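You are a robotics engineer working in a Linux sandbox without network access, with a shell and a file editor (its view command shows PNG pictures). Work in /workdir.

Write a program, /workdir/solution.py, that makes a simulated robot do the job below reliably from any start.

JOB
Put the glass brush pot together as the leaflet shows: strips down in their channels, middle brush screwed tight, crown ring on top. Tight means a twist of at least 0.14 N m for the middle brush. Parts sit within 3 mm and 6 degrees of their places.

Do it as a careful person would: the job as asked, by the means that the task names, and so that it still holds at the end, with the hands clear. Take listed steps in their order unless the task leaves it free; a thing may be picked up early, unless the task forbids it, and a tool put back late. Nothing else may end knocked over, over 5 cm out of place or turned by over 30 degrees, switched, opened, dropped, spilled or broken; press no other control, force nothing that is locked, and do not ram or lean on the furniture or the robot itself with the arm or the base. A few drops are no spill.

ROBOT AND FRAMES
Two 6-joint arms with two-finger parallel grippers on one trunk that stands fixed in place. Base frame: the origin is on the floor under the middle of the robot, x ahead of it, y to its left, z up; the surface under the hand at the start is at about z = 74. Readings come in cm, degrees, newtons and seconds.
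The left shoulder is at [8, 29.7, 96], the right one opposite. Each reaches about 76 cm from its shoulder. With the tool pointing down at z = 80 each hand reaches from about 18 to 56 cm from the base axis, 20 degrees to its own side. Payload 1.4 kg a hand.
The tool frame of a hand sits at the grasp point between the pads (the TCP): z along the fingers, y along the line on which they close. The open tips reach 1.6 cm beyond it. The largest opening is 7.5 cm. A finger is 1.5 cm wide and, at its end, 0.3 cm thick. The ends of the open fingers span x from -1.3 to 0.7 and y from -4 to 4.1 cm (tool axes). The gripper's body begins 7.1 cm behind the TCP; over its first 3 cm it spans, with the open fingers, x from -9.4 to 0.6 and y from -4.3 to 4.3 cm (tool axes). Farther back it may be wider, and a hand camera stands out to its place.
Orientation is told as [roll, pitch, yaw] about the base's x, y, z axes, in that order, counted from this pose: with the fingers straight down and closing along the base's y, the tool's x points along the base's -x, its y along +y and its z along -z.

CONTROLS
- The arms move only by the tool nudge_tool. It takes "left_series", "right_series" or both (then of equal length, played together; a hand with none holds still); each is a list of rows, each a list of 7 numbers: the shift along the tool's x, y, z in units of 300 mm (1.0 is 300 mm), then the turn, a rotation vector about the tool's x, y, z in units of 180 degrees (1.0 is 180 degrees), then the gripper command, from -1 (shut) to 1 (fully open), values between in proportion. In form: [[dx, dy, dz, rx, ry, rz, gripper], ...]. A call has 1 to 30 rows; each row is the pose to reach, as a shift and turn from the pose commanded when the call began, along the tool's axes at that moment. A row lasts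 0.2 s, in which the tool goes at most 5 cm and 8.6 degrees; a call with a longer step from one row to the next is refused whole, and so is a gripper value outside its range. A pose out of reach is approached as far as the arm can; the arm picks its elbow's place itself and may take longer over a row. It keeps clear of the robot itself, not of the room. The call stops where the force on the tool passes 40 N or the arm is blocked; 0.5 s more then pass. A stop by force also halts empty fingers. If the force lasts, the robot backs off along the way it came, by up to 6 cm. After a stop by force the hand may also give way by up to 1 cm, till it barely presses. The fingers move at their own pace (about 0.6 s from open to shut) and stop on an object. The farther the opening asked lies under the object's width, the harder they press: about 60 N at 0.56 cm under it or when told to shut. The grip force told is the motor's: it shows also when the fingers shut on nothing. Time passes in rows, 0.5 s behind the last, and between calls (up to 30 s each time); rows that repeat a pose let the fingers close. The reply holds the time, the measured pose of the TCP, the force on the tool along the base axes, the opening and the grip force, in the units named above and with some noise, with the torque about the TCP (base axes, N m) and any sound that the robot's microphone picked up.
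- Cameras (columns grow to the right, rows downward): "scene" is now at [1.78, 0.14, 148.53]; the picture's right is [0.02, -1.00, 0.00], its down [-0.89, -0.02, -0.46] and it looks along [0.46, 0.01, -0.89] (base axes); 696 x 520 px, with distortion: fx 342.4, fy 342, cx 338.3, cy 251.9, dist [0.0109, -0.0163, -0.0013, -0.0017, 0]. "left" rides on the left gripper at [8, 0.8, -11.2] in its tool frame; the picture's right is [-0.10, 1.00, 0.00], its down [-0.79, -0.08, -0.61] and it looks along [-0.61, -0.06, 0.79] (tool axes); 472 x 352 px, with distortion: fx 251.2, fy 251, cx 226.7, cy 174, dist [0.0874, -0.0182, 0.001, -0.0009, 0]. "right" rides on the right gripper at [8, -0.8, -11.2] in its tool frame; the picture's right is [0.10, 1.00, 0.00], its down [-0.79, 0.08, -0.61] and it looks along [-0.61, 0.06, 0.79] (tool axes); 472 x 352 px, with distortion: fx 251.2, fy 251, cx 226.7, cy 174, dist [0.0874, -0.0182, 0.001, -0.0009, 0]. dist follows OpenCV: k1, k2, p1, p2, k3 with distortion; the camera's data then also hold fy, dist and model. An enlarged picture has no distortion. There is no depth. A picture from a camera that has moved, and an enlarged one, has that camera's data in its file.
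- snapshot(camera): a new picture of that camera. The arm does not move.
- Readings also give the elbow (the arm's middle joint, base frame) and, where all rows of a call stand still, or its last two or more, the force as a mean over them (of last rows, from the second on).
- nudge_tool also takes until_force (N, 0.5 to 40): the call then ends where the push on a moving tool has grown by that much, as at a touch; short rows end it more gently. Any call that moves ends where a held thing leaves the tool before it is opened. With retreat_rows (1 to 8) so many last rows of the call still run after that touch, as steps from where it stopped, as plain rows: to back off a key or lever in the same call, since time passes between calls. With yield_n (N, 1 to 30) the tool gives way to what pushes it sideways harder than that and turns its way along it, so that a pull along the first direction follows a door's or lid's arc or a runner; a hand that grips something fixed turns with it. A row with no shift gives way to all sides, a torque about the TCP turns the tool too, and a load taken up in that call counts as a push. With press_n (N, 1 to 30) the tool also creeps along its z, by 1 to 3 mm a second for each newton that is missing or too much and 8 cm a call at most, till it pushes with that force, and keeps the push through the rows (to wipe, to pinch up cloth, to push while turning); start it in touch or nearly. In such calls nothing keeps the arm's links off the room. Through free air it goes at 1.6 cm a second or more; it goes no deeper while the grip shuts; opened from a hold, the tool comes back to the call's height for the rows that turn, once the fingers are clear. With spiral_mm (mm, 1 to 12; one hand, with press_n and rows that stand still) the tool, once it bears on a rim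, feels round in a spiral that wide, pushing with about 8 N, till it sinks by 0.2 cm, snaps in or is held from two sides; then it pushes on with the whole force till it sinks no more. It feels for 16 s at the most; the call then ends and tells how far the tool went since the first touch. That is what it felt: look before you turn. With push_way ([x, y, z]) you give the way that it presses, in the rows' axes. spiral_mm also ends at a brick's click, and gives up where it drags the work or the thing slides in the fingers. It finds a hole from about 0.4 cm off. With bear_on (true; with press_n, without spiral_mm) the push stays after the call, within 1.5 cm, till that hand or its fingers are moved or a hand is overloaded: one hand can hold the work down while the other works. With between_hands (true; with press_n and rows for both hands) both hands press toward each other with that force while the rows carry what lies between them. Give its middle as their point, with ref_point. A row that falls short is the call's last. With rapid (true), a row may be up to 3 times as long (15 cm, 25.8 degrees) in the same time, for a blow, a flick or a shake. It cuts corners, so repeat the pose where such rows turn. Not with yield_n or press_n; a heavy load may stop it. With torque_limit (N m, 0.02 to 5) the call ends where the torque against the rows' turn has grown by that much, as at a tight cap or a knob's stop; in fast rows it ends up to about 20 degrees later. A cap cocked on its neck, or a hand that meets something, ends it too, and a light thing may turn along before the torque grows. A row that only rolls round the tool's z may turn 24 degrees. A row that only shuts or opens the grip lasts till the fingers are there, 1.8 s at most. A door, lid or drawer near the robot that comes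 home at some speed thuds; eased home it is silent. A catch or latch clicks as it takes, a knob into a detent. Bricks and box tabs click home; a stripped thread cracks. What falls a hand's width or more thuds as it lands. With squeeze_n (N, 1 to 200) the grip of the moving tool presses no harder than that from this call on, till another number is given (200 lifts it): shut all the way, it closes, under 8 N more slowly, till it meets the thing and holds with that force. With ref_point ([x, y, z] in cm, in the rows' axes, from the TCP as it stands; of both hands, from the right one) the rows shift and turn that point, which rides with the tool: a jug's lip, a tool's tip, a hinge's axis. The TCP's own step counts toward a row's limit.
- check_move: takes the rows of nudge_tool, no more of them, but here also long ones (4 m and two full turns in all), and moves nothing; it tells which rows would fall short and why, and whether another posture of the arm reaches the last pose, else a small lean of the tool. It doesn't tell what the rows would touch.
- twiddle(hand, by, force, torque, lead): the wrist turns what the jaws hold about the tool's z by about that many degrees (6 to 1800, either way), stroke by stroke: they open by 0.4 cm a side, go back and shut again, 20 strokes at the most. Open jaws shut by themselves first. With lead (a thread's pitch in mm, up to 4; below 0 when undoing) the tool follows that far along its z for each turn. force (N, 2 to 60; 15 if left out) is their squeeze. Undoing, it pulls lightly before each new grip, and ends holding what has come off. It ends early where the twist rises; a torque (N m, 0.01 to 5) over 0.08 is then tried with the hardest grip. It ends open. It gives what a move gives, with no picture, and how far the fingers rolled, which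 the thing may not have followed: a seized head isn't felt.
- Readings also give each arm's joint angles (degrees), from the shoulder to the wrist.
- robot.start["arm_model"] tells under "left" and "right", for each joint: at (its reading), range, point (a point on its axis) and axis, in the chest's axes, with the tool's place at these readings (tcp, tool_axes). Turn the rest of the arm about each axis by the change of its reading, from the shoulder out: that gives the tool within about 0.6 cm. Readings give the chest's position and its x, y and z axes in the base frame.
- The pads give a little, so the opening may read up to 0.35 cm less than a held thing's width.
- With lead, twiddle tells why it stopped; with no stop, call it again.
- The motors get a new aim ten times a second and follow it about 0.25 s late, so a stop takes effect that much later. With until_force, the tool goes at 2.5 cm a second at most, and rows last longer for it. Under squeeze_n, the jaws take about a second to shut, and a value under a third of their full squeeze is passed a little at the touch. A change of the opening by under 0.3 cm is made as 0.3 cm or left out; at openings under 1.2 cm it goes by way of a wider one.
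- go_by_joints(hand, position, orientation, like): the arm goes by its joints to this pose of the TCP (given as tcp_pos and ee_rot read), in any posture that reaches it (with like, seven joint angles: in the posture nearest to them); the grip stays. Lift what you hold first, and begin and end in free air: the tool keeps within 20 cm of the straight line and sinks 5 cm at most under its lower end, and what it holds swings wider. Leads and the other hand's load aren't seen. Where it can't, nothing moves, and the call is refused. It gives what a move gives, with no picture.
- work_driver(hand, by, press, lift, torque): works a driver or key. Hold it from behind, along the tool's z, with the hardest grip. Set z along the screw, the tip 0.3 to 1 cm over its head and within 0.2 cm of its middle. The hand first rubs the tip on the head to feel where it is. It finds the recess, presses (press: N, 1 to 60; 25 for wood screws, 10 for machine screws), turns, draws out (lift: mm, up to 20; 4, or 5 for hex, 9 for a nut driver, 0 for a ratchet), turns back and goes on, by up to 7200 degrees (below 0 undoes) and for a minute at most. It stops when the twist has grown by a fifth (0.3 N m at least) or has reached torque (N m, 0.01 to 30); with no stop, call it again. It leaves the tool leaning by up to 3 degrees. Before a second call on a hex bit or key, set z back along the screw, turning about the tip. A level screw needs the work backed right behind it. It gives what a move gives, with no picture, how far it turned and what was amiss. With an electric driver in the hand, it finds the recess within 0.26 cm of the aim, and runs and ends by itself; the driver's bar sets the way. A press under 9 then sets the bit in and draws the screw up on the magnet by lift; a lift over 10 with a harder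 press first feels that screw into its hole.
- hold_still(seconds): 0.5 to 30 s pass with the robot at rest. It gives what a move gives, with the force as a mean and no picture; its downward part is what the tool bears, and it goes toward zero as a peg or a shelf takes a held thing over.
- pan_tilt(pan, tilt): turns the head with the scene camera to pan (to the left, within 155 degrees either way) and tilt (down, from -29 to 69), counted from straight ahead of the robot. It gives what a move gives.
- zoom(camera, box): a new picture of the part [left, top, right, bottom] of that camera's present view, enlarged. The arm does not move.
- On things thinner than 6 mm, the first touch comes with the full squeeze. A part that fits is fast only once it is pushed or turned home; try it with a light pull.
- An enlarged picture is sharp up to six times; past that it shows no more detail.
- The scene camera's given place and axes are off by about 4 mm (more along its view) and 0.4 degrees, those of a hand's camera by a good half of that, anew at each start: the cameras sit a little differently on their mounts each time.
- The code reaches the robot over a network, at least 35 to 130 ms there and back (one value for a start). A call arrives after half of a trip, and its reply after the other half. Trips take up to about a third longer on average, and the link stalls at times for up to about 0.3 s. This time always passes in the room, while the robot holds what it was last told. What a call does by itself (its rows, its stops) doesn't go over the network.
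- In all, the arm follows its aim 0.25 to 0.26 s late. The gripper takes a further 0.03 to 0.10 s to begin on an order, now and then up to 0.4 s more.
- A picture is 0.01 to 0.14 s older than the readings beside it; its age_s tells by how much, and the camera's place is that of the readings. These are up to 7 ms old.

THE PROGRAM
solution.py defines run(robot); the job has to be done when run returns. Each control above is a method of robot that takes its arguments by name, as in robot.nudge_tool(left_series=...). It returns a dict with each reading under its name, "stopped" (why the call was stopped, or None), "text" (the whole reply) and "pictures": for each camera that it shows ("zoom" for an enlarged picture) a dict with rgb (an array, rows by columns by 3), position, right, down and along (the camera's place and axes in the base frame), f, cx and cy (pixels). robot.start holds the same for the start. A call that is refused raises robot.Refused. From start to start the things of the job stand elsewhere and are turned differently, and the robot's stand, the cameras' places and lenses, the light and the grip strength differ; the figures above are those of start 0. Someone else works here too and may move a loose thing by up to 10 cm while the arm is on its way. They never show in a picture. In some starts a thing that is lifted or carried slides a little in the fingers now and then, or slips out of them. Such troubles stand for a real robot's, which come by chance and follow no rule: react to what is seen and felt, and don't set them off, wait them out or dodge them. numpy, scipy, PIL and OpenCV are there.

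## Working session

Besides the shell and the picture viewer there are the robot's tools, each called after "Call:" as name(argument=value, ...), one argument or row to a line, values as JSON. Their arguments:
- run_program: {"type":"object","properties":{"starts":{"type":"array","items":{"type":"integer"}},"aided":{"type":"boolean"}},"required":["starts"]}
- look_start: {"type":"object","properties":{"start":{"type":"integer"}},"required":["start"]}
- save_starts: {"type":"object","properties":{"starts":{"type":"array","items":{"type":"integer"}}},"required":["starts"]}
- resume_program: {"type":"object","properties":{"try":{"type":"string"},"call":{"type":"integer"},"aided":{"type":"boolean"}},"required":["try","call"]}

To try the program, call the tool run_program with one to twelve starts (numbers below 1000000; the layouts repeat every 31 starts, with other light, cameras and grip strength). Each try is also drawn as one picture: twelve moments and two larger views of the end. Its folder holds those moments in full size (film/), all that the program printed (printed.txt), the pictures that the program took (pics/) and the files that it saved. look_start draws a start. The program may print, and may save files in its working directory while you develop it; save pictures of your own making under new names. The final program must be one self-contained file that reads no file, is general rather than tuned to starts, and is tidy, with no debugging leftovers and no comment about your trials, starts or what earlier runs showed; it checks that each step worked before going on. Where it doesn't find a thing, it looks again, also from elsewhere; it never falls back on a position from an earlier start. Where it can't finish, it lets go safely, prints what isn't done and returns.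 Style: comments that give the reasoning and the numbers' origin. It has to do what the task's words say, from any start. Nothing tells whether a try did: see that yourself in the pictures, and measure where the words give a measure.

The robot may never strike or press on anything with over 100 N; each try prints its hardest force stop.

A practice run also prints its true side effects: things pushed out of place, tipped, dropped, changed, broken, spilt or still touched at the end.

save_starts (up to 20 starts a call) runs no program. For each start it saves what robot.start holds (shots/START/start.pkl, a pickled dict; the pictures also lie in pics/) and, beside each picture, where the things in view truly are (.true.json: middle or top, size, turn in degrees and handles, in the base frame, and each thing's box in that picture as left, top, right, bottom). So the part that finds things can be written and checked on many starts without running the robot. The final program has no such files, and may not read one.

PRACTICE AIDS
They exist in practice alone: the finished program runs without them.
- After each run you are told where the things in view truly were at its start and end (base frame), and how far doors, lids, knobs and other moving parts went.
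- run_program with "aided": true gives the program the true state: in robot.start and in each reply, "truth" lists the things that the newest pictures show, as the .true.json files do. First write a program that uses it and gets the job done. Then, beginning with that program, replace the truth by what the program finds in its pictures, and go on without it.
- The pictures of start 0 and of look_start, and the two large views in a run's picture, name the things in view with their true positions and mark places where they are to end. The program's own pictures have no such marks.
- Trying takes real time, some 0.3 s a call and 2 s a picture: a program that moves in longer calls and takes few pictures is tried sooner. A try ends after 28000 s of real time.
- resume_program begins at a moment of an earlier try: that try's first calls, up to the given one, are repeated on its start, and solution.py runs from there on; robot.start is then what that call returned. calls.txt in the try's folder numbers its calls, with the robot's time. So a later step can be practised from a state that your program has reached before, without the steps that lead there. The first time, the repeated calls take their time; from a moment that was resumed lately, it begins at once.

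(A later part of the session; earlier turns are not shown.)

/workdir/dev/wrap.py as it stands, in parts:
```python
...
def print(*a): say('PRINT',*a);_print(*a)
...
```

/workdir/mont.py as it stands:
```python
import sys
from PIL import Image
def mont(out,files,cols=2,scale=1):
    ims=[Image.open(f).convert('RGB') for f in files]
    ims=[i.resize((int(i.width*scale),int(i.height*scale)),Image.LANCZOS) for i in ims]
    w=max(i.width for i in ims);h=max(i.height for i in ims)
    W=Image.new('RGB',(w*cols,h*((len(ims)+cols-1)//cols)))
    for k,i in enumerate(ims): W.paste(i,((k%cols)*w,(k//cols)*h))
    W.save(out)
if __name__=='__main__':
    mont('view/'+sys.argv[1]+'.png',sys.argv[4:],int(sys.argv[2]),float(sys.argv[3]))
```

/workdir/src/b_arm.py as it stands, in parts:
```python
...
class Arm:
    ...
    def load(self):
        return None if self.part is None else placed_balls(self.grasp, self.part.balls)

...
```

```bash
cd /workdir && ls runs/022_start80 runs/022_start80/film; sed -n '448,466p' runs/022_start80/calls.txt; cat dev/callpic.py; cat dev/lib.py
```

```text
runs/022_start80:
calls.txt
film
film.png
log.pkl
pics
printed.txt
solution.py
trace.txt

runs/022_start80/film:
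00_0s.png
01_53s.png
02_101s.png
03_168s.png
04_244s.png
05_380s.png
06_524s.png
07_791s.png
08_925s.png
09_1143s.png
10_1338s.png
11_1591s.png
448 638.6 s nudge_tool
449 638.7 s zoom
450 640.3 s nudge_tool
451 641.9 s nudge_tool
452 643.4 s nudge_tool
453 645.2 s nudge_tool
454 676.8 s nudge_tool
455 679.9 s nudge_tool
456 682.3 s nudge_tool
457 683.3 s nudge_tool
458 685.0 s nudge_tool
459 687.8 s nudge_tool
460 687.9 s zoom
461 688.1 s zoom
462 690.0 s nudge_tool
463 690.1 s zoom
464 691.7 s nudge_tool
465 691.8 s zoom
466 692.5 s zoom
import sys,glob,re
sys.path.insert(0,'/workdir')
from mont import mont
files=[]
for a in sys.argv[2:]:
    run,n=a.split(':')
    calls=[l.split() for l in open(f'/workdir/runs/{run}/calls.txt')]
    z=[int(c[0]) for c in calls if c and c[0].isdigit() and c[-1]=='zoom']
    pics=sorted(glob.glob(f'/workdir/runs/{run}/pics/*_zoom.png'),key=lambda f:int(re.search(r'(\d+)_zoom',f).group(1)))
    k=min(range(len(z)),key=lambda i:abs(z[i]-int(n)));print(a,z[k],pics[k]);files.append(pics[k])
mont('/workdir/view/a.png',files,int(sys.argv[1]),1)
import glob
for f in sorted(glob.glob('/workdir/src/[a-z]_*.py')): exec(compile(open(f).read(),f,'exec'))
from dev.tools import survey, show, load, pics
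import pickle,time,sys
np.set_printoptions(precision=2,suppress=True,linewidth=160)
def draw(pic,items,scale=2,im=None):
    if im is None: im=cv2.resize(np.clip(pic.rgb,0,255).astype(np.uint8),None,fx=scale,fy=scale,interpolation=cv2.INTER_CUBIC)
    for model,pose in items:
        for c,p,o in model.outline(placed(inverse(pose),[pic.eye])[0]):
            for u in (pic.project(placed(pose,p))+.5)*scale-.5: cv2.circle(im,tuple(np.round(np.clip(u,-1e4,1e4)*16).astype(int)),14,(255,255,0) if model is not BRUSH else (0,255,0),-1,cv2.LINE_AA,4)
        if model is STRIP:
            p,o=STRIP.tufts.outline(placed(inverse(pose),[pic.eye])[0])
            for u in (pic.project(placed(pose,p))+.5)*scale-.5: cv2.circle(im,tuple(np.round(np.clip(u,-1e4,1e4)*16).astype(int)),12,(0,255,255),-1,cv2.LINE_AA,4)
        for b in getattr(model,'fittings',[]):
            for u in (pic.project(placed(pose,b.corners()))+.5)*scale-.5: cv2.circle(im,tuple(np.round(u*16).astype(int)),24,(0,255,0),-1,cv2.LINE_AA,4)
    return im
def log(path):
    out=[]
    with open(f'/workdir/runs/{path}/log.pkl','rb') as f:
        while True:
            try: out.append(pickle.load(f))
            except EOFError: return out
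def unpack(d):
    d=dict(d);d['rgb']=cv2.imdecode(d['rgb'],-1);p=Picture(d,d['pose'],d['balance'],d['blockers']);p.joints,p.play=d['joints'],d['play'];return p
def unbench(d):
    b=Bench();th=lambda l:[Thing(globals()[n],p) for n,p in l]
    b.pot=Thing(POT,d['pot']);b.furniture=th(d['furniture']);b.cloth=[Block(*c) for c in d['cloth']];b.loose=th(d['loose']);b.seated=th(d['seated']);return b
```

```bash
cd /workdir && ./py dev/callpic.py 2 022_start80:444 022_start80:463 022_start80:465 022_start80:466; ls runs/022_start80/pics | head -3; cat runs/022_start80/printed.txt | tail; grep -n "RUN\|truth" dev/wrap.py | head
```

```text
022_start80:444 444 /workdir/runs/022_start80/pics/488_zoom.png
022_start80:463 463 /workdir/runs/022_start80/pics/508_zoom.png
022_start80:465 465 /workdir/runs/022_start80/pics/510_zoom.png
022_start80:466 466 /workdir/runs/022_start80/pics/511_zoom.png
000_left.json
000_left.png
000_right.json
Setback: the strip has slid in the fingers.
Setback: the right camera finds no place to look from.
Setback: the right camera finds no place to look from.
Setback: the middle brush isn't where it was.
Setback: the right camera finds no place to look from.
No middle brush is to be found within reach.
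Not done: middle brush on its post; middle brush tight; crown ring on top.
5:_LOG=[];_T0=_time.time();_C0=_time.process_time();_STATE={'calls':0,'truth':None,'t':0,'pics':0}
15:    with open('log.pkl','ab') as f: pickle.dump(dict(kind=kind,n=_STATE['calls'],truth=_STATE['truth'],**kw),f)
22:            if r.get('truth'): _STATE['truth']=r['truth']
96:    return [{k:v for k,v in t.items() if k not in('box','size','boxes')} for t in (_STATE['truth'] or []) if word in str(t.get('name',t))]
98:def _b(word): return [(t['centre'],t['yaw'],t['tilt']) for t in (_STATE['truth'] or []) if word in t['name']]
100:    T=[t for t in (_STATE['truth'] or []) if part.name in t['name']];P=[t for t in (_STATE['truth'] or []) if t['name']=='brush pot']
106:    r=old(self,arm,*a);say('  held off seat',_tw(_STATE['seat'],r[0].pose),'vs truth',_terr(self.rig,arm.part,r[0].pose));return r
```

View /workdir/runs/022_start80/film.png

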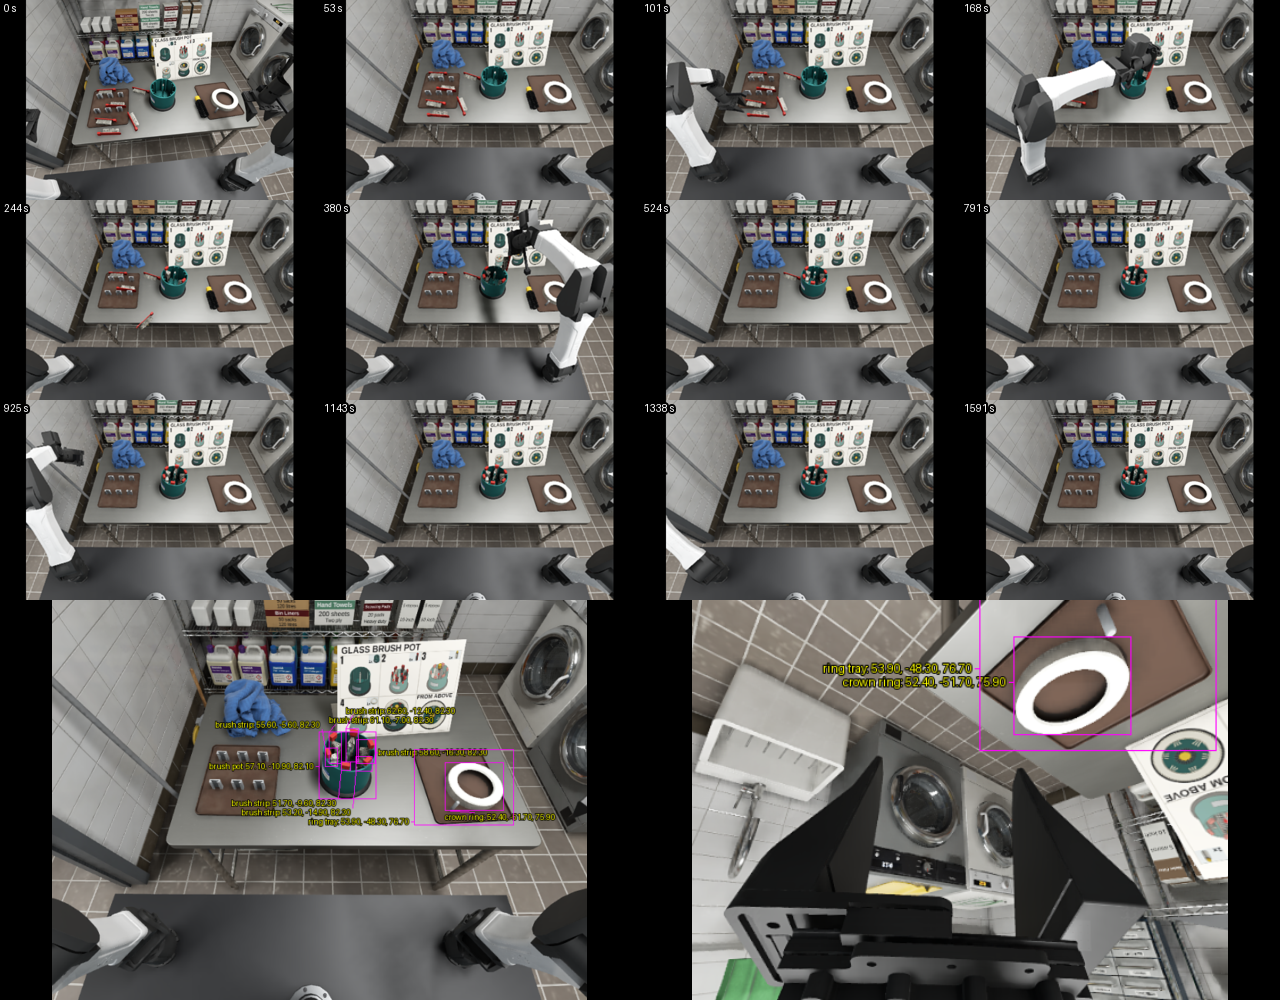

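View /workdir/view/a.png

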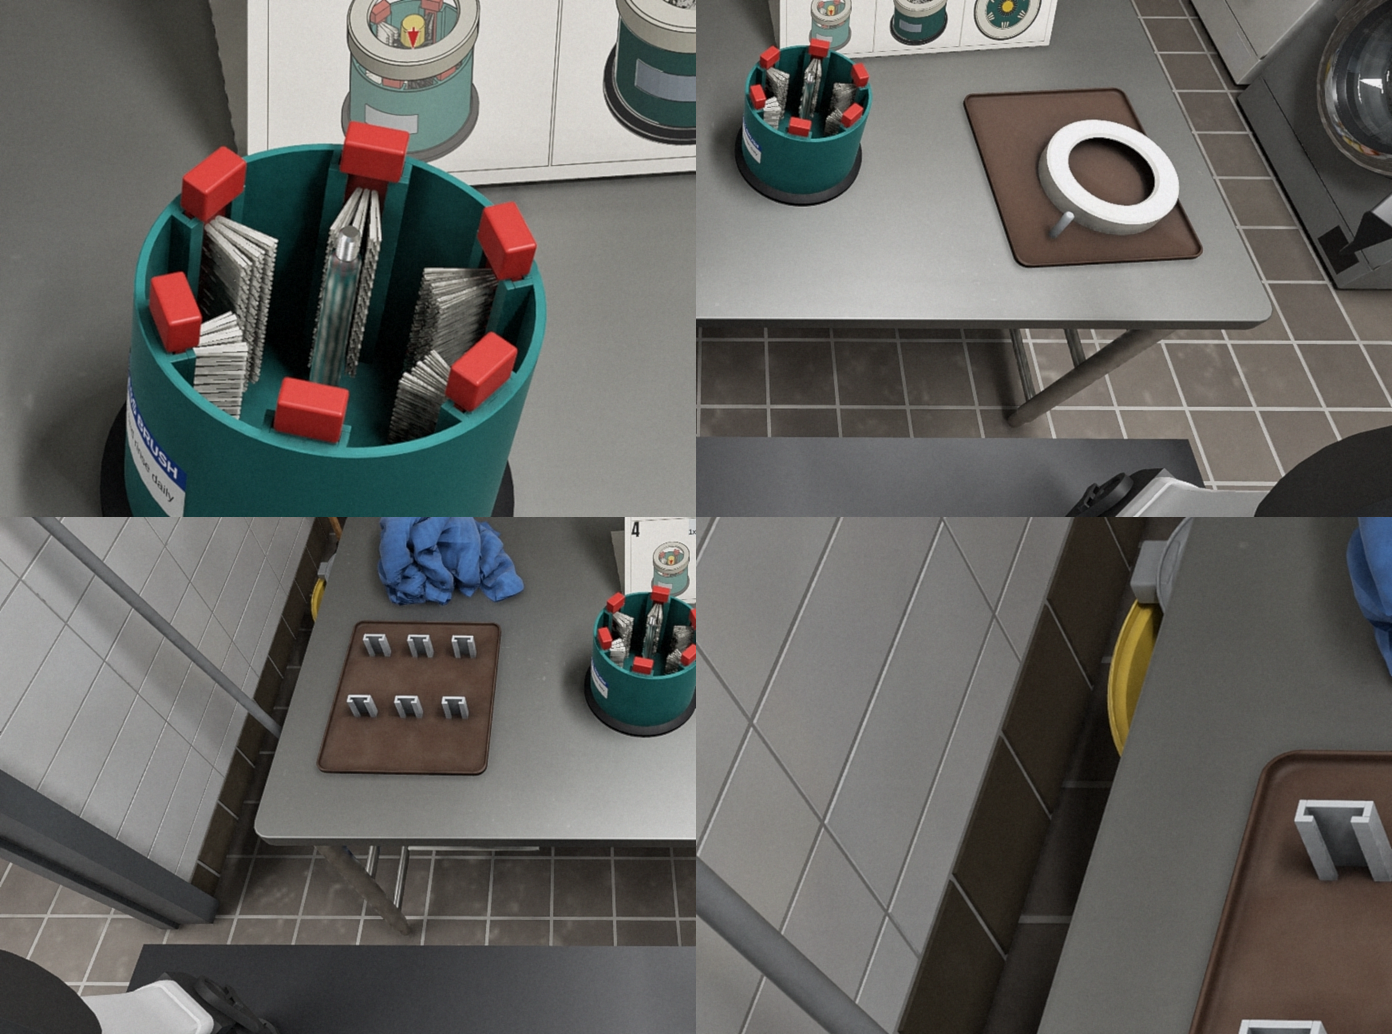

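```bash
cd /workdir && cat dev/wrap.py; ls shots | head -50; ls runs/022_start80/pics | tail -3
```

```text
# ---- development wrapper
import pickle, time as _time, traceback
np.set_printoptions(precision=2,suppress=True,linewidth=200)
_LOG=[];_T0=_time.time();_C0=_time.process_time();_STATE={'calls':0,'truth':None,'t':0,'pics':0}
def say(*a):
    line=f'[{_STATE["calls"]} t{_STATE["t"]:.0f} r{_time.time()-_T0:.0f} c{_time.process_time()-_C0:.0f}] '+' '.join(f'{x:.2f}' if isinstance(x,(float,np.floating)) else str(x) for x in a)
    open('trace.txt','a').write(line+'\n')
def _pack(p): return dict(rgb=p.raw,f=p.focal,cx=p.centre[0],cy=p.centre[1],pose=p.pose.copy(),balance=p.balance,blockers=p.blockers,joints=p.joints,play=p.play,n=p.n)
_pinit=Picture.__init__
def _init(self,data,pose,balance,blockers):
    _pinit(self,data,pose,balance,blockers);self.raw=cv2.imencode('.jpg',np.asarray(data['rgb']),[cv2.IMWRITE_JPEG_QUALITY,98,cv2.IMWRITE_JPEG_SAMPLING_FACTOR,cv2.IMWRITE_JPEG_SAMPLING_FACTOR_444])[1];self.balance=balance;self.n=_STATE['calls']
Picture.__init__=_init
def keep(kind,**kw):
    with open('log.pkl','ab') as f: pickle.dump(dict(kind=kind,n=_STATE['calls'],truth=_STATE['truth'],**kw),f)
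class _Proxy:
    def __init__(s,r): s._r=r;s.start=r.start;s.Refused=r.Refused
    def __getattr__(s,name):
        f=getattr(s._r,name)
        def g(**kw):
            r=f(**kw);_STATE['calls']+=1;_STATE['t']=r.get('t',_STATE['t'])
            if r.get('truth'): _STATE['truth']=r['truth']
            extra=[l for l in r['text'].split('\n') if l.strip() and l.split(':')[0] not in r and 'allow a turn' not in l and 'pics/' not in l and not l.startswith(('chest','head pan'))]
            if name not in('zoom','snapshot') and (r.get('stopped') or extra): say('   !',name,r.get('stopped'),' | '.join(extra)[:300])
            _STATE['last']=r
            return r
        return g
def _things(ts): return [(_name(t.part),t.pose.copy()) for t in ts]
def _name(p): return [k for k in('POT','STRIP','BRUSH','RING','LEAFLET','STRIP_TRAY','RING_TRAY') if globals()[k] is p][0]
def _bench(b): return dict(pot=b.pot.pose,furniture=_things(b.furniture),cloth=[(c.low,c.high) for c in b.cloth],loose=_things(b.loose),seated=_things(b.seated))
def _state(rig): return dict(bench=_bench(rig.bench),head=rig.head,arms=[dict(errors=a.errors,joints=a.joints,aim=a.aim,gap=a.gap,opening=a.opening,grasp=a.grasp,part=a.part and _name(a.part),mount=a.mount,play=a.play) for a in rig.arms])
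def _hook(cls,name):
    def deco(f):
        old=getattr(cls,name)
        setattr(cls,name,lambda self,*a,**k:f(old,self,*a,**k))
    return deco
def _tw(a,b):
    t=to_twist(inverse(a)@b);return f'{t[:3]} {np.degrees(t[3:]).round(1)}'
def _gname(p,w): return 'w%.1f z%.1f lean%.0f'%(w,placed(p,[(0,0,.9)])[0,2],np.degrees(np.arccos(-p[2,2])))
@_hook(Arm,'read')
def _(old,self,reply):
    old(self,reply);self.force=np.array(reply[self.name+'_contact_force']);self.torque=np.array(reply[self.name+'_wrist_torque'])
@_hook(Arm,'calibrate')
def _(old,self,picture,pot,seen,cov):
    old(self,picture,pot,seen,cov)
    keep('cal',arm=self.name,sighting=self.sightings[-1],pot=pot)
    if len(self.sightings)>4: say('cal',self.name,len(self.sightings),'before',_tw(pot,seen),'after',_tw(pot,self.camera(picture.joints,picture.play)@inverse(picture.pose)@seen))
@_hook(Surveyor,'locate')
def _(old,self,rough,pictures):
    f=old(self,rough,pictures)
    keep('locate',part=_name(rough.part),rough=rough.pose,pictures=[_pack(p) for p in pictures],bench=_bench(self.bench),pose=f and f.pose,seen=f and f.seen)
    say('located',_name(rough.part),*([None] if f is None else (placed(f.pose,[rough.part.middle])[0],'z',f.pose[:3,2],'x',f.pose[:3,0],'share',f.share,'like',f.likeness)))
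    return f
@_hook(Surveyor,'recognise')
def _(old,self,part,pictures,expected,covariance,*a,**k):
    f=old(self,part,pictures,expected,covariance,*a,**k)
    keep('recognise',part=_name(part),expected=expected,covariance=covariance,pictures=[_pack(p) for p in pictures],pose=f.pose,seen=f.seen,**_state(self.rig))
    say('  recog',_name(part),_tw(expected,f.pose),'share',f.share,f.counts,'like',f.likeness,'sd',np.sqrt(np.diag(f.covariance))[:3])
    return f
@_hook(Rig,'send')
def _(old,self,arm,path,**k):
    aim,q=arm.aim.copy(),arm.joints.copy();s=old(self,arm,path,**k)
    keep('send',arm=arm.name,aim0=aim,q0=q,path=np.array(path),q=arm.joints.copy(),force=arm.force,torque=arm.torque,gap=arm.gap,opening=arm.opening,stopped=s,options=k,held=bool(arm.part),t=_STATE['t'])
    return s
@_hook(Rig,'reach')
def _(old,self,arm,tool,*a,**k):
    n=_STATE['calls'];_STATE['miss']=[]
    try: return old(self,arm,tool,*a,**k)
    finally: say('  reach',arm.name,_STATE['calls']-n,'calls, off',(arm.tool-tool)[:3,3],distance(arm.tool,tool)[1],'F',arm.force,'misses',_STATE['miss'])
@_hook(Job,'take')
def _(old,self,hold,thing,rough=False):
    say('TAKE','ROUGH roll %.0f'%np.degrees(np.arctan2(hold.pose[1,1],hold.pose[0,1])) if rough else '',hold.arm.name,_name(thing.part),placed(thing.pose,[thing.part.middle])[0],_gname(hold.pose,hold.width),'open',hold.opening,'q',hold.arm.solve(thing.pose@hold.pose).round())
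    keep('take',hold=hold.pose,pose=thing.pose,**_state(self.rig))
    old(self,hold,thing,rough);say('  gap',hold.arm.gap)
    if rough: self.rig.picture(hold.arm,thing.corners,2.0)
@_hook(Job,'enter')
def _(old,self,arm,entry):
    _STATE['entry']=entry
    try: r=old(self,arm,entry);say('  ENTERED' if r else '  MISSED');return r
    finally: _STATE['entry']=None
@_hook(Rig,'steer')
def _(old,self,arm,tool):
    spot=arm.grasp if arm.part else np.eye(4);_STATE.setdefault('miss',[]).append(round(float(distance(tool@spot,arm.tool@spot)[0]),2))
    r=old(self,arm,tool)
    if _STATE.get('entry') is not None: say('    step',(inverse(_STATE['entry'])@arm.tool@arm.grasp)[:3,3])
    return r
@_hook(Planner,'choose')
def _(old,self,part,free):
    keep('choose',part=_name(part),free=list(free),mishaps=list(self.mishaps),**_state(self.rig));return old(self,part,free)
@_hook(Surveyor,'sight_pot')
def _(old,self,arm,picture):
    r=old(self,arm,picture)
    if r is None: say('  POT NOT SEEN',arm.name);keep('nopot',pictures=[_pack(picture)],**_state(self.rig))
    return r
def _tr(word):
    return [{k:v for k,v in t.items() if k not in('box','size','boxes')} for t in (_STATE['truth'] or []) if word in str(t.get('name',t))]

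def _b(word): return [(t['centre'],t['yaw'],t['tilt']) for t in (_STATE['truth'] or []) if word in t['name']]
def _terr(rig,part,pose):
    T=[t for t in (_STATE['truth'] or []) if part.name in t['name']];P=[t for t in (_STATE['truth'] or []) if t['name']=='brush pot']
    if not T or not P: return ''
    c=placed(pose,[part.middle])[0];c[:2]+=np.array(P[0]['centre'][:2])-rig.bench.pot.pose[:2,3]
    return min((c-t['centre'] for t in T),key=length)
@_hook(Surveyor,'see_held')
def _(old,self,arm,*a):
    r=old(self,arm,*a);say('  held off seat',_tw(_STATE['seat'],r[0].pose),'vs truth',_terr(self.rig,arm.part,r[0].pose));return r
@_hook(Job,'put_in')
def _(old,self,arm,seat,release):
    say('LINE UP',arm.name,seat[:3,3],'q',arm.solve(shift(z=arm.part.entry)@seat@inverse(arm.grasp)).round())
    _STATE['seat']=shift(z=arm.part.entry)@seat;old(self,arm,seat,release);say('  released at',release)
_search=search
def search(model,pictures,expected,*a):
    f=_search(model,pictures,expected,*a)
    if model is not POT:
        _STATE.setdefault('seats',[]).append('%.2f/%d/%.2f'%(f.share,f.count,(inverse(expected)@f.pose)[2,3]));_STATE['seatpic']=pictures[0]
    return f
@_hook(Surveyor,'find_seated')
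def _(old,self,part):
    _STATE['seats']=[];r=old(self,part);say('SEATS',part.name,r,*_STATE['seats']);keep('seats',part=_name(part),pictures=[_pack(_STATE['seatpic'])],**_state(self.rig));return r
@_hook(Job,'lay_down')
def _(old,self): say('LAY DOWN');return old(self)
_print=print
def print(*a): say('PRINT',*a);_print(*a)
_run=run
def run(robot):
    try: _run(_Proxy(robot))
    except Exception: say(traceback.format_exc());raise
    finally: say('done')
@_hook(Surveyor,'pot_now')
def _(old,self,sh):
    global fit
    _fit=fit;got=[]
    def f2(*a,**k): got.append(_fit(*a,**k));return got[-1]
    fit=f2
    try: r=old(self,sh)
    finally: fit=_fit
    say('  pot now',_tw(self.bench.pot.pose,got[0].pose),'share',got[0].share,'tried',got[0].tried);return r

@_hook(Job,'sweep')
def _(old,self,thing,arm,start,end):
    say('SWEEP',arm.name,placed(thing.pose,[STRIP.middle])[0],'z',thing.pose[:3,2],'tip',placed(inverse(thing.pose)@start,[(0,0,1.6)])[0],'way',(end-start)[:3,3],'dir',start[:3,2],'q',arm.solve(start).round())
    old(self,thing,arm,start,end)
0
1
10
11
12
13
14
15
16
17
18
19
2
20
3
4
5
6
7
8
9
996_zoom.png
998_zoom.json
998_zoom.png
```

```bash
cd /workdir && cat src/e_rig.py && cat src/a_geometry.py
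```

```text
# ---------------------------------------------------------------- what stands where

PLATE = Block((-20, -41, 60), (16.5, 41, 89.3))  # the robot's own, on which its arms stand
MAST = tube(-5, 5, 89, 160)


class Thing:
    """A part at a place."""

    def __init__(self, part, pose, doubt=0.0):
        self.part, self.pose = part, pose
        self.doubt = doubt   # 0 to 1: how poorly the pictures bore the pose out

    @property
    def blocks(self):
        return [block.at(self.pose) for block in self.part.blocks]

    @property
    def corners(self):
        return placed(self.pose, self.part.corners)


class Bench:
    """All that is known of the table."""

    def __init__(self):
        self.pot = None
        self.furniture = []  # trays and leaflet
        self.cloth = []      # blocks
        self.loose = []
        self.seated = []

    def blocks(self, without=None, loose=True):
        things = ([self.pot] if self.pot else []) + self.furniture + self.seated + self.loose * loose
        return [PLATE, MAST] + self.cloth + [b for thing in things if thing is not without for b in thing.blocks]

    def known(self, part):
        return [thing for thing in self.loose if thing.part is part]

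    def in_pot(self, thing):
        return length((placed(thing.pose, [thing.part.middle])[0] - self.pot.pose[:3, 3])[:2]) < 7.8

    def covered(self, picture, without=None):
        """The pixels in which nothing new is to be looked for."""
        bodies = [PLATE.corners(), self.pot.corners]
        for thing in self.furniture:
            bodies += [block.at(thing.pose).corners() for block in getattr(thing.part, "fittings", thing.part.blocks)]
        for thing in self.loose + self.seated:
            if thing is not without:
                bodies += [block.corners() for block in thing.blocks]
        return shadow(picture, bodies, 1) | picture.hidden()


# ---------------------------------------------------------------- moving and looking

class Rig:
    """The robot: its cameras, and the moves of its arms."""

    def __init__(self, robot, bench):
        self.robot, self.bench = robot, bench
        self.left, self.right = self.arms = Arm("left", robot.start), Arm("right", robot.start)
        self.lenses = robot.start["pictures"]
        self.balances = {name: white_balance(lens["rgb"]) for name, lens in self.lenses.items()}
        self.head = camera_pose(self.lenses["scene"])
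        self.random = np.random.default_rng(0)

    def other(self, arm):
        return self.right if arm is self.left else self.left

    def bodies(self, arms):
        return np.vstack([arm.balls(arm.joints, load=arm.load) for arm in arms])

    def picture(self, arm, points, margin):
        """An enlarged picture of the points, by the arm's camera or (arm is None) the head's."""
        name, pose = (arm.name, arm.camera(arm.joints, arm.play)) if arm else ("scene", self.head)
        lens = self.lenses[name]
        size = np.array(np.shape(lens["rgb"])[1::-1])
        local = placed(inverse(pose), points)
        depth = np.maximum(local[:, 2:], 3)
        flat = np.clip(np.vstack([local[:, :2] - margin, local[:, :2] + margin]) / np.vstack([depth, depth]), -1.1, 1.1)
        square = (flat ** 2).sum(1, keepdims=True)
        pixels = flat * (1 + lens["dist"][0] * square + lens["dist"][1] * square ** 2) * lens["f"]
        pixels = np.clip(pixels + (lens["cx"], lens["cy"]), 0, size)
        # Enlarged more than six times, a picture shows no more.
        half = size * np.clip((np.ptp(pixels, axis=0) / size).max(), 1 / 6, 1) / 2
        middle = np.clip((pixels.min(0) + pixels.max(0)) / 2, half, size - half)
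        box = [int(value) for value in np.r_[middle - half, middle + half]]
        data = self.robot.zoom(camera=name, box=box)["pictures"]["zoom"]
        picture = Picture(data, pose, self.balances[name], np.vstack([a.balls(a.joints) for a in self.arms]))
        if arm:
            picture.joints, picture.play = arm.joints, arm.play
        return picture

    def send(self, arm, path, **options):
        """Follow a path of joint angles in one call, and tell why it stopped early, if it did."""
        if np.isnan(path).any():
            raise Setback("the way is out of reach")
        twists = to_twist(inverse(arm.as_read(arm.aim)) @ arm.as_read(np.asarray(path)))
        # Rows count in units of 30 cm and half a turn.
        grip = 2 * arm.opening / OPEN - 1
        rows = [[*(twist[:3] / 30), *(twist[3:] / np.pi), grip] for twist in twists]
        try:
            reply = self.robot.nudge_tool(**{arm.name + "_series": np.round(rows, 6).tolist()}, **options)
        except self.robot.Refused as why:
            raise Setback(f"a move was refused ({why})") from why
        for each in self.arms:
            each.read(reply)
        # After a stop the robot takes back its command to where the hand is.
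        arm.aim = arm.joints.copy() if reply["stopped"] else np.array(path[-1])
        for each in self.arms:
            # Nothing that is held here is thinner than a strip's blade, 0.4.
            if each.part and each.gap < 0.2:
                part, each.part = each.part, None
                raise Setback(f"the {part.name} slipped out of the {each.name} hand")
        return reply["stopped"]

    def glide(self, arm, way, pace, **options):
        """Go along a way (joints for shares from 0 to 1), at most pace cm and twice as many degrees a row."""
        poses = arm.as_read(way(np.linspace(0, 1, 21)))
        cm, degrees = distance(poses[:-1], poses[1:])
        if np.isnan(cm).any():
            raise Setback("the way is out of reach")
        # A plain row goes 5 cm and 8.6 degrees at most.
        if pace > 4:
            options["rapid"] = True
        # The first and the last two rows are shorter, so that the soft arm doesn't swing.
        rows = int(len(cm) * max(cm.max(), degrees.max() / 2) / pace)
        steps = np.r_[1 / 3, 2 / 3, np.ones(max(rows - 1, 0)), 2 / 3, 1 / 3]
        path = way(np.cumsum(steps) / steps.sum())
        # A call takes 30 rows, and a rotation vector tells no more than half a turn.
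        for piece in np.array_split(path, max(len(path) // 30, int(degrees.sum() / 170)) + 1):
            stopped = self.send(arm, piece, **options)
            if stopped:
                return stopped
        return None

    def line(self, arm, tool, pace=2.0, **options):
        """Straight to a true pose of the tool, keeping up the lead that the command has over the joints."""
        start, lead = arm.links(arm.joints)[3], arm.aim - arm.joints
        return self.glide(arm, lambda shares: arm.solve(between(start, tool, shares)) + lead, pace, **options)

    def reach(self, arm, tool, tolerance, pace=2.0):
        """Go straight there, and then lead the soft joints on till the readings have arrived.

        The tolerance (cm) holds along the axes, and at the origin, of the held part or else of the tool.
        """
        stopped = self.line(arm, tool, pace)
        spot = arm.grasp if arm.part else np.eye(4)
        # Friction leaves some millimetres, and sag up to a centimetre; a hand that stays farther off has met something.
        for most in (2.0, 1.0, 0.7, 0.7, 0.7, 0.7):
            miss = to_twist(inverse(tool @ spot) @ arm.tool @ spot)
            if stopped or length(miss[:3]) > most:
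                raise Setback(f"the {arm.name} arm is held back")
            if (abs(miss[:3]) < tolerance).all() and np.degrees(length(miss[3:])) < 1.0:
                break
            stopped = self.steer(arm, tool)

    def steer(self, arm, tool):
        """Move the command on by most of what the readings lack: joints that stick and slip overshoot all of it."""
        return self.send(arm, [arm.aim + 0.7 * (arm.solve(tool, arm.play) - arm.joints)])

    def grip(self, arm, opening, **options):
        arm.opening = float(np.clip(opening, 0, OPEN))
        self.send(arm, [arm.aim], **options)

    def clearance(self, arm, joints, blocks):
        """For each posture, the least gap to the blocks, to the arm's own links and to the other arm."""
        balls = arm.balls(joints, max(arm.gap, arm.opening), arm.load)
        gaps = np.minimum(room(blocks, balls), own_gap(balls))
        return np.minimum(gaps, ball_gap(balls, self.bodies([self.other(arm)])))

    def travel(self, arm, goal, margin=2.5, blocks=None):
        """Go to a posture round all obstacles, in legs that are straight in the joints.

        The margin is for what the soft arm sags, swings and cuts off its corners. A load goes at half the pace.
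        """
        blocks = self.bench.blocks() if blocks is None else blocks
        for stop in self.route(arm, goal, margin, blocks):
            start = arm.aim.copy()
            stopped = self.glide(arm, lambda shares: start + np.outer(shares, stop - start), 4 if arm.part else 8)
            if stopped:
                raise Setback(f"the {arm.name} arm was stopped on its way ({stopped})")
            # Where the robot bends a row round itself, its command parts from the aim without a word.
            # In free air the joints come to rest about the command, so they draw the aim back to it.
            arm.aim += 0.5 * (arm.joints - arm.aim)

    def route(self, arm, goal, margin, blocks):
        """The shortest way over a net of postures, whose legs are tested only when they are needed."""
        ends = np.array([arm.joints, goal])
        if abs(ends[0] - ends[1]).max() < 0.5:
            return []

        def gaps(joints):
            return self.clearance(arm, joints, blocks)

        # An end may lie nearer to things than the margin; the gap asked for then grows from there.
        end_gaps, end_tools = gaps(ends) - 0.15, arm.as_read(ends)

        def is_clear(joints):
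            cm, degrees = distance(end_tools[:, None], arm.as_read(joints))
            return gaps(joints) >= np.minimum((end_gaps[:, None] + 0.12 * cm + 0.02 * degrees).min(0), margin)

        def leg_is_clear(a, b):
            return is_clear(np.linspace(a, b, int(abs(a - b) @ REACH_PER_DEGREE / 2.5) + 3)).all()

        if leg_is_clear(*ends):
            return [goal]
        # The net grows, and at last half the margin has to do.
        for count, margin in ((40, margin), (150, margin), (100, margin / 2)):
            steps = self.random.normal(0, 4, (count, 1, 3)) + self.random.uniform(0, 16, (count, 1, 1)) * UP
            near = joints_for(inverse(arm.foot) @ shift(*np.moveaxis(steps, -1, 0)) @ end_tools).reshape(-1, 6)
            mixed = ends[0] + self.random.random((2 * count, 6)) * (ends[1] - ends[0])
            nodes = np.vstack([near, mixed + self.random.normal((0, -15, -10, 0, 0, 0), 22, mixed.shape)])
            nodes = nodes[joint_room(nodes) > 3]
            nodes = np.vstack([ends, nodes[is_clear(nodes)]])
            costs = length((nodes[:, None] - nodes) * REACH_PER_DEGREE) + 6
            costs[0, 1] = costs[1, 0] = np.inf
            passed = set()
            for _ in range(2 * count):
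                before, way = dijkstra(costs, indices=1, return_predecessors=True)[1], [0]
                while way[-1] not in (1, -9999):
                    way.append(before[way[-1]])
                if way[-1] != 1:
                    break
                for a, b in zip(way, way[1:]):
                    if (a, b) not in passed and not leg_is_clear(nodes[a], nodes[b]):
                        costs[a, b] = costs[b, a] = np.inf
                        break
                    passed.add((a, b))
                else:
                    return nodes[way[1:]]
        raise Setback(f"no free way for the {arm.name} arm")

    def park(self, blocks=None):
        """The hand that is farther out on its own side goes first, and leaves room for the other."""
        for arm in sorted(self.arms, key=lambda arm: -arm.side * arm.tool[Y, 3]):
            self.travel(arm, arm.parked, blocks=blocks)

    def viewpoints(self, arm, points, cm, elevation):
        """Random postures from which the arm's camera sees most of the points past its own fingers.

        cm and elevation are the ranges to look from. Gives the postures, the camera's places and
        the share of the points seen.
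        """
        def draw(low, high):
            return self.random.uniform(low, high, 5000)

        cameras = (shift(*points.mean(0)) @ spin(Z, draw(0, 360)) @ spin(Y, 90 + draw(*elevation)) @ shift(z=-draw(*cm))
                   @ spin(Z, draw(0, 360)) @ spin(X, draw(-22, 0)) @ spin(Y, draw(-20, 20)))
        joints = arm.solve(cameras @ inverse(arm.mount))
        reached = joint_room(joints) > 5
        joints, cameras = joints[reached], cameras[reached]
        local = placed(inverse(cameras), points)
        # The picture reaches 41 degrees to the sides and 33 up and down.
        seen = (abs(local[..., :2]) < local[..., 2:] * (0.82, 0.62)).all(-1)
        fingers = placed_balls(inverse(arm.mount), hand_balls(arm.gap))
        seen &= ~blocked(np.zeros(3), local.reshape(-1, 3), fingers).reshape(seen.shape)
        shares = seen.mean(1)
        good = shares > 0.75 * shares.max(initial=1e-3)
        return joints[good], cameras[good, :3, 3], shares[good]

    def go_to_best(self, arm, postures, scores, margin, blocks):
        """Go to the best of the postures that is in the clear and has a free way to it."""
        postures = postures[np.argsort(-scores)[:250]]
        postures = postures[self.clearance(arm, postures, blocks) > margin]
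        for posture in postures[:3]:
            try:
                self.route(arm, posture, margin, blocks)
            except Setback:
                continue
            return self.travel(arm, posture, margin, blocks)
        raise Setback(f"the {arm.name} camera finds no place to look from")
"""Put the glass brush pot together: six strips, the middle brush, the crown ring.

The arms are soft and their readings are off by degrees, while a strip has half a millimetre
of play in its channel. So everything rests on sight: models of the parts are fitted to the
edges in enlarged pictures, the pot serves as the target on which cameras and arms are
calibrated, and each part is lined up over its place with two cameras at once.

The file builds up from geometry, the arms and vision to the parts' models, the Rig (moving),
the Surveyor (finding), the Planner (choosing grips) and the Job (the leaflet's steps).

Lengths are in cm and angles in degrees, poses are 4 x 4 matrices in the base frame, and a
twist is a small change of a pose along its own axes: three shifts (cm), three turns (rad).
"""
from functools import cached_property

import cv2
import numpy as np
from scipy.linalg import block_diag
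from scipy.optimize import least_squares, linear_sum_assignment
from scipy.sparse.csgraph import dijkstra
from scipy.spatial import ConvexHull
from scipy.spatial.transform import Rotation

X, Y, Z = 0, 1, 2
UP = np.array([0.0, 0.0, 1.0])
TABLE = 74.0  # height of its top, as the task gives it


class Setback(Exception):
    """A step went wrong in a way that a fresh look and another attempt may mend."""


class Impasse(Exception):
    """More attempts would be of no use."""


# ---------------------------------------------------------------- poses (all work on stacks)

def shift(x=0.0, y=0.0, z=0.0):
    place = np.stack(np.broadcast_arrays(x, y, z), -1)
    pose = np.tile(np.eye(4), place.shape[:-1] + (1, 1))
    pose[..., :3, 3] = place
    return pose


def spin(axis, degrees):
    angle = np.radians(degrees)
    pose = np.tile(np.eye(4), np.shape(angle) + (1, 1))
    i, j = (axis + 1) % 3, (axis + 2) % 3
    pose[..., i, i] = pose[..., j, j] = np.cos(angle)
    pose[..., j, i] = np.sin(angle)
    pose[..., i, j] = -np.sin(angle)
    return pose


def frame(axes, place):
    pose = shift(*np.moveaxis(np.asarray(place, float), -1, 0))
    pose[..., :3, :3] = axes
    return pose


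def inverse(pose):
    axes = np.swapaxes(pose[..., :3, :3], -1, -2)
    return frame(axes, -(axes @ pose[..., :3, 3:])[..., 0])


def placed(pose, points):
    """The n x 3 points as each pose of the stack carries them."""
    return np.asarray(points) @ np.swapaxes(pose[..., :3, :3], -1, -2) + pose[..., None, :3, 3]


def from_twist(twist):
    return frame(Rotation.from_rotvec(twist[..., 3:].reshape(-1, 3)).as_matrix().reshape(twist.shape[:-1] + (3, 3)),
                 twist[..., :3])


def to_twist(pose):
    return np.concatenate([pose[..., :3, 3], Rotation.from_matrix(pose[..., :3, :3]).as_rotvec()], -1)


def between(a, b, shares):
    """Poses on the straight way from a to b."""
    return a @ from_twist(np.multiply.outer(shares, to_twist(inverse(a) @ b)))


def distance(a, b):
    """How far two poses are apart, in cm and in degrees."""
    step = inverse(a) @ b
    cosine = (np.trace(step[..., :3, :3], axis1=-2, axis2=-1) - 1) / 2
    return length(step[..., :3, 3]), np.degrees(np.arccos(np.clip(cosine, -1, 1)))


def turn_onto(direction, target, point):
    """The least turn about a point that takes one direction onto another."""
    turn = Rotation.align_vectors([target], [direction])[0].as_matrix()
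    return frame(turn, point - turn @ point)


def length(vectors):
    return np.linalg.norm(vectors, axis=-1)


def unit(vectors):
    return vectors / np.maximum(length(vectors), 1e-9)[..., None]


def spread(cm, degrees):
    """Covariance of a twist from its standard deviations (one number or one per axis each)."""
    return np.diag(np.r_[np.broadcast_to(cm, 3), np.radians(np.broadcast_to(degrees, 3))] ** 2)


def carried(covariance, pose):
    """A twist's covariance, told along the axes of a frame in which its own frame has this pose."""
    adjoint = np.zeros((6, 6))
    adjoint[:3, :3] = adjoint[3:, 3:] = pose[:3, :3]
    adjoint[:3, 3:] = np.cross(pose[:3, 3], pose[:3, :3].T).T
    return adjoint @ covariance @ adjoint.T


def beads(start, end, radius, count):
    """A row of equal balls (x, y, z, radius): the stuff that moving bodies are modelled of."""
    return np.c_[np.linspace(start, end, count), np.full(count, radius)]


def placed_balls(pose, balls):
    middles = placed(pose, balls[..., :3])
    return np.concatenate([middles, np.broadcast_to(balls[..., 3:], middles.shape[:-1] + (1,))], -1)


def ball_gap(balls, others):
    """Least gap between two (stacks of) sets of balls."""
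    a, b = balls[..., :3], others[..., :3]
    square = (a * a).sum(-1)[..., None] + (b * b).sum(-1)[..., None, :] - 2 * a @ np.swapaxes(b, -1, -2)
    return (np.sqrt(np.maximum(square, 0)) - balls[..., 3:] - others[..., None, :, 3]).min((-1, -2))


class Block:
    """A box between two corners; if turned, the tube that it sweeps about z, with x as the radius."""

    def __init__(self, low, high, turned=False, pose=np.eye(4)):
        self.low, self.high, self.turned, self.pose = np.array(low, float), np.array(high, float), turned, pose

    def at(self, pose):
        return Block(self.low, self.high, self.turned, pose @ self.pose)

    def corners(self):
        if self.turned:
            own = placed(spin(Z, np.arange(0, 360, 15)), [(self.high[X], 0, z) for z in (self.low[Z], self.high[Z])])
        else:
            own = np.stack(np.meshgrid(*zip(self.low, self.high)), -1)
        return placed(self.pose, own.reshape(-1, 3))

    def gap(self, points):
        """Distance from the surface, below zero inside."""
        x, y, z = np.moveaxis((points - self.pose[:3, 3]) @ self.pose[:3, :3], -1, 0)
        axes = ((X, np.sqrt(x * x + y * y)), (Z, z)) if self.turned else ((X, x), (Y, y), (Z, z))
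        beyond = [np.maximum(self.low[axis] - value, value - self.high[axis]) for axis, value in axes]
        return np.sqrt(sum(np.maximum(b, 0) ** 2 for b in beyond)) + np.minimum(np.maximum.reduce(beyond), 0)

    def hides(self, points, sights):
        """Does the box lie on the way from the points along their sight lines?"""
        sights = np.where(abs(sights) < 1e-6, 1e-6, sights)
        near, far = (self.low - points) / sights, (self.high - points) / sights
        return np.maximum(np.minimum(near, far).max(-1), 0) < np.maximum(near, far).min(-1)

    def patches(self, spacing):
        """Bits of the surface: their middles, and their normals with the area as length."""
        size, found = self.high - self.low, []
        counts = np.maximum(np.round(size / spacing), 1).astype(int)
        ticks = [low + (np.arange(n) + 0.5) * span / n for low, span, n in zip(self.low, size, counts)]
        for axis in (X, Z) if self.turned else (X, Y, Z):
            for sign, level in ((-1, self.low[axis]), (1, self.high[axis])):
                grid = np.stack(np.meshgrid(*ticks[:axis], [level], *ticks[axis + 1:]), -1).reshape(-1, 3)
                for point in grid:
                    area = sign * np.eye(3)[axis] * np.prod(np.delete(size / counts, axis))
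                    if not self.turned:
                        found.append((point, area))
                    elif point[X] > 0:
                        count = max(6, round(2 * np.pi * point[X] / spacing))
                        turns = spin(Z, np.arange(count) * 360 / count)[:, :3, :3]
                        found += zip(turns @ point, turns @ area * 2 * np.pi * point[X] / count)
        points, areas = map(np.array, zip(*found))
        return placed(self.pose, points), areas @ self.pose[:3, :3].T


def tube(inner, outer, bottom, top):
    """A solid cylinder has inner = -outer."""
    return Block((inner, -0.5, bottom), (outer, 0.5, top), turned=True)


def room(blocks, balls, floor=TABLE):
    """Least gap between (a stack of) sets of balls and the blocks or the table."""
    middles = balls[..., :3].astype(np.float32)
    gaps = middles[..., 2] - floor
    for block in blocks:
        gaps = np.minimum(gaps, block.gap(middles))
    return (gaps - balls[..., 3]).min(-1)
```

```bash
cd /workdir && cat > dev/t_rel80.py <<'E'
from dev.lib import *
import json
L=log('022_start80')
for d in L:
    if d['kind']=='send' and 452<=d['n']<=460:
        st=[x for x in L if x['kind']=='take'][-2]
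        print(d['n'],d['arm'],d['q'].round(),d['gap'],d['stopped'],[ (t['name'],t['centre']) for t in d['truth'] if 'middle' in t['name']])
s=pickle.load(open('shots/18/start.pkl','rb'))
print(s.keys())
import os
print(os.listdir('shots/18/pics'))
for f in glob.glob('shots/18/pics/*scene*true*'):
    for t in json.load(open(f)): print(t)
E
./py dev/t_rel80.py; grep -n "" runs/022_start80/trace.txt | sed -n '/LAY DOWN/,+6p'
```

```text
452 right [  4.  56. -18. -51. -24.   7.] 3.02 None [('middle brush', [48.1, -34.4, 76.5])]
453 right [  4.  51. -24. -39. -24.   7.] 3.02 None [('middle brush', [47.9, -34.4, 82.7])]
454 right [  8.  37. -15. -33. -24.   3.] 3.02 None [('middle brush', [43.2, -32.2, 88.9])]
455 right [ 50.  26.  12. -56.  -3.  33.] 3.02 None [('middle brush', [32.9, -7.5, 83.7])]
456 right [ 51.  33.  18. -70.  -3.  33.] 3.02 None [('middle brush', [33.2, -7.0, 77.4])]
457 right [ 51.  33.  18. -70.  -3.  33.] 7.01 None [('middle brush', [20.0, -2.4, 5.4])]
458 right [ 51.  23.  19. -61.  -3.  33.] 7.01 None [('middle brush', [20.5, -2.8, 7.1])]
459 right [-50. -15.   9. -20.  -0.   0.] 7.01 None [('middle brush', [20.5, -2.8, 7.1])]
dict_keys(['stopped', 'text', 't', 'left_tcp_pos', 'left_ee_rot', 'left_contact_force', 'left_wrist_torque', 'left_finger_gap', 'left_gripper_force', 'left_joint angles', 'left_elbow', 'right_tcp_pos', 'right_ee_rot', 'right_contact_force', 'right_wrist_torque', 'right_finger_gap', 'right_gripper_force', 'right_joint angles', 'right_elbow', 'chest position', 'chest axes', 'head pan, tilt', 'pictures', 'arm_model'])
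['000_scene.png', '000_left.json', '000_left.png', '000_scene.json', '000_scene.true.json', '000_right.true.json', '000_right.png', '000_left.true.json', '000_right.json']
time_s
things
86:[167 t222 r508 c57] LAY DOWN
87:[167 t222 r508 c57]   resting places 0 461
88:[174 t240 r540 c62]   pot now [-0.  0. -0.] [ 0. -0. -0.] share 0.89 tried 330.00
89:[175 t240 r549 c65] SEATS strip [1, 2, 4, 5] 1.00/31/-0.04 0.00/0/0.00 0.00/0/0.00 1.00/32/-0.02 0.00/0/0.00 0.04/2/2.31
90:[180 t248 r568 c68] located STRIP [33.25  5.47 74.89] z [ 0.73 -0.69  0.01] x [-0.68 -0.72 -0.1 ] share 0.97 like 26.35
91:[181 t254 r575 c69] TAKE  right STRIP [33.03  5.35 75.14] w1.3 z12.2 lean75 open 3.70 q [ 36.  53.  -7. -48.  14. -75.]
92:[184 t259 r584 c70]   recog STRIP [-0.46  0.57 -0.03] [2.2 0.2 3.2] share 0.89 [77.] like 7.63 sd [0.03 0.28 0.03]
252:[453 t645 r1405 c138] LAY DOWN
253:[453 t645 r1405 c138]   resting places 0 292
254:[460 t688 r1525 c173]   pot now [-0.01  0.02 -0.  ] [-0.  -0.   0.1] share 0.70 tried 256.00
255:[461 t688 r1528 c174] SEATS middle brush [0] 0.06/6/0.95
256:[468 t696 r1547 c176] located BRUSH None
257:[470 t698 r1554 c177] located BRUSH None
258:[475 t706 r1571 c179] located BRUSH None
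```

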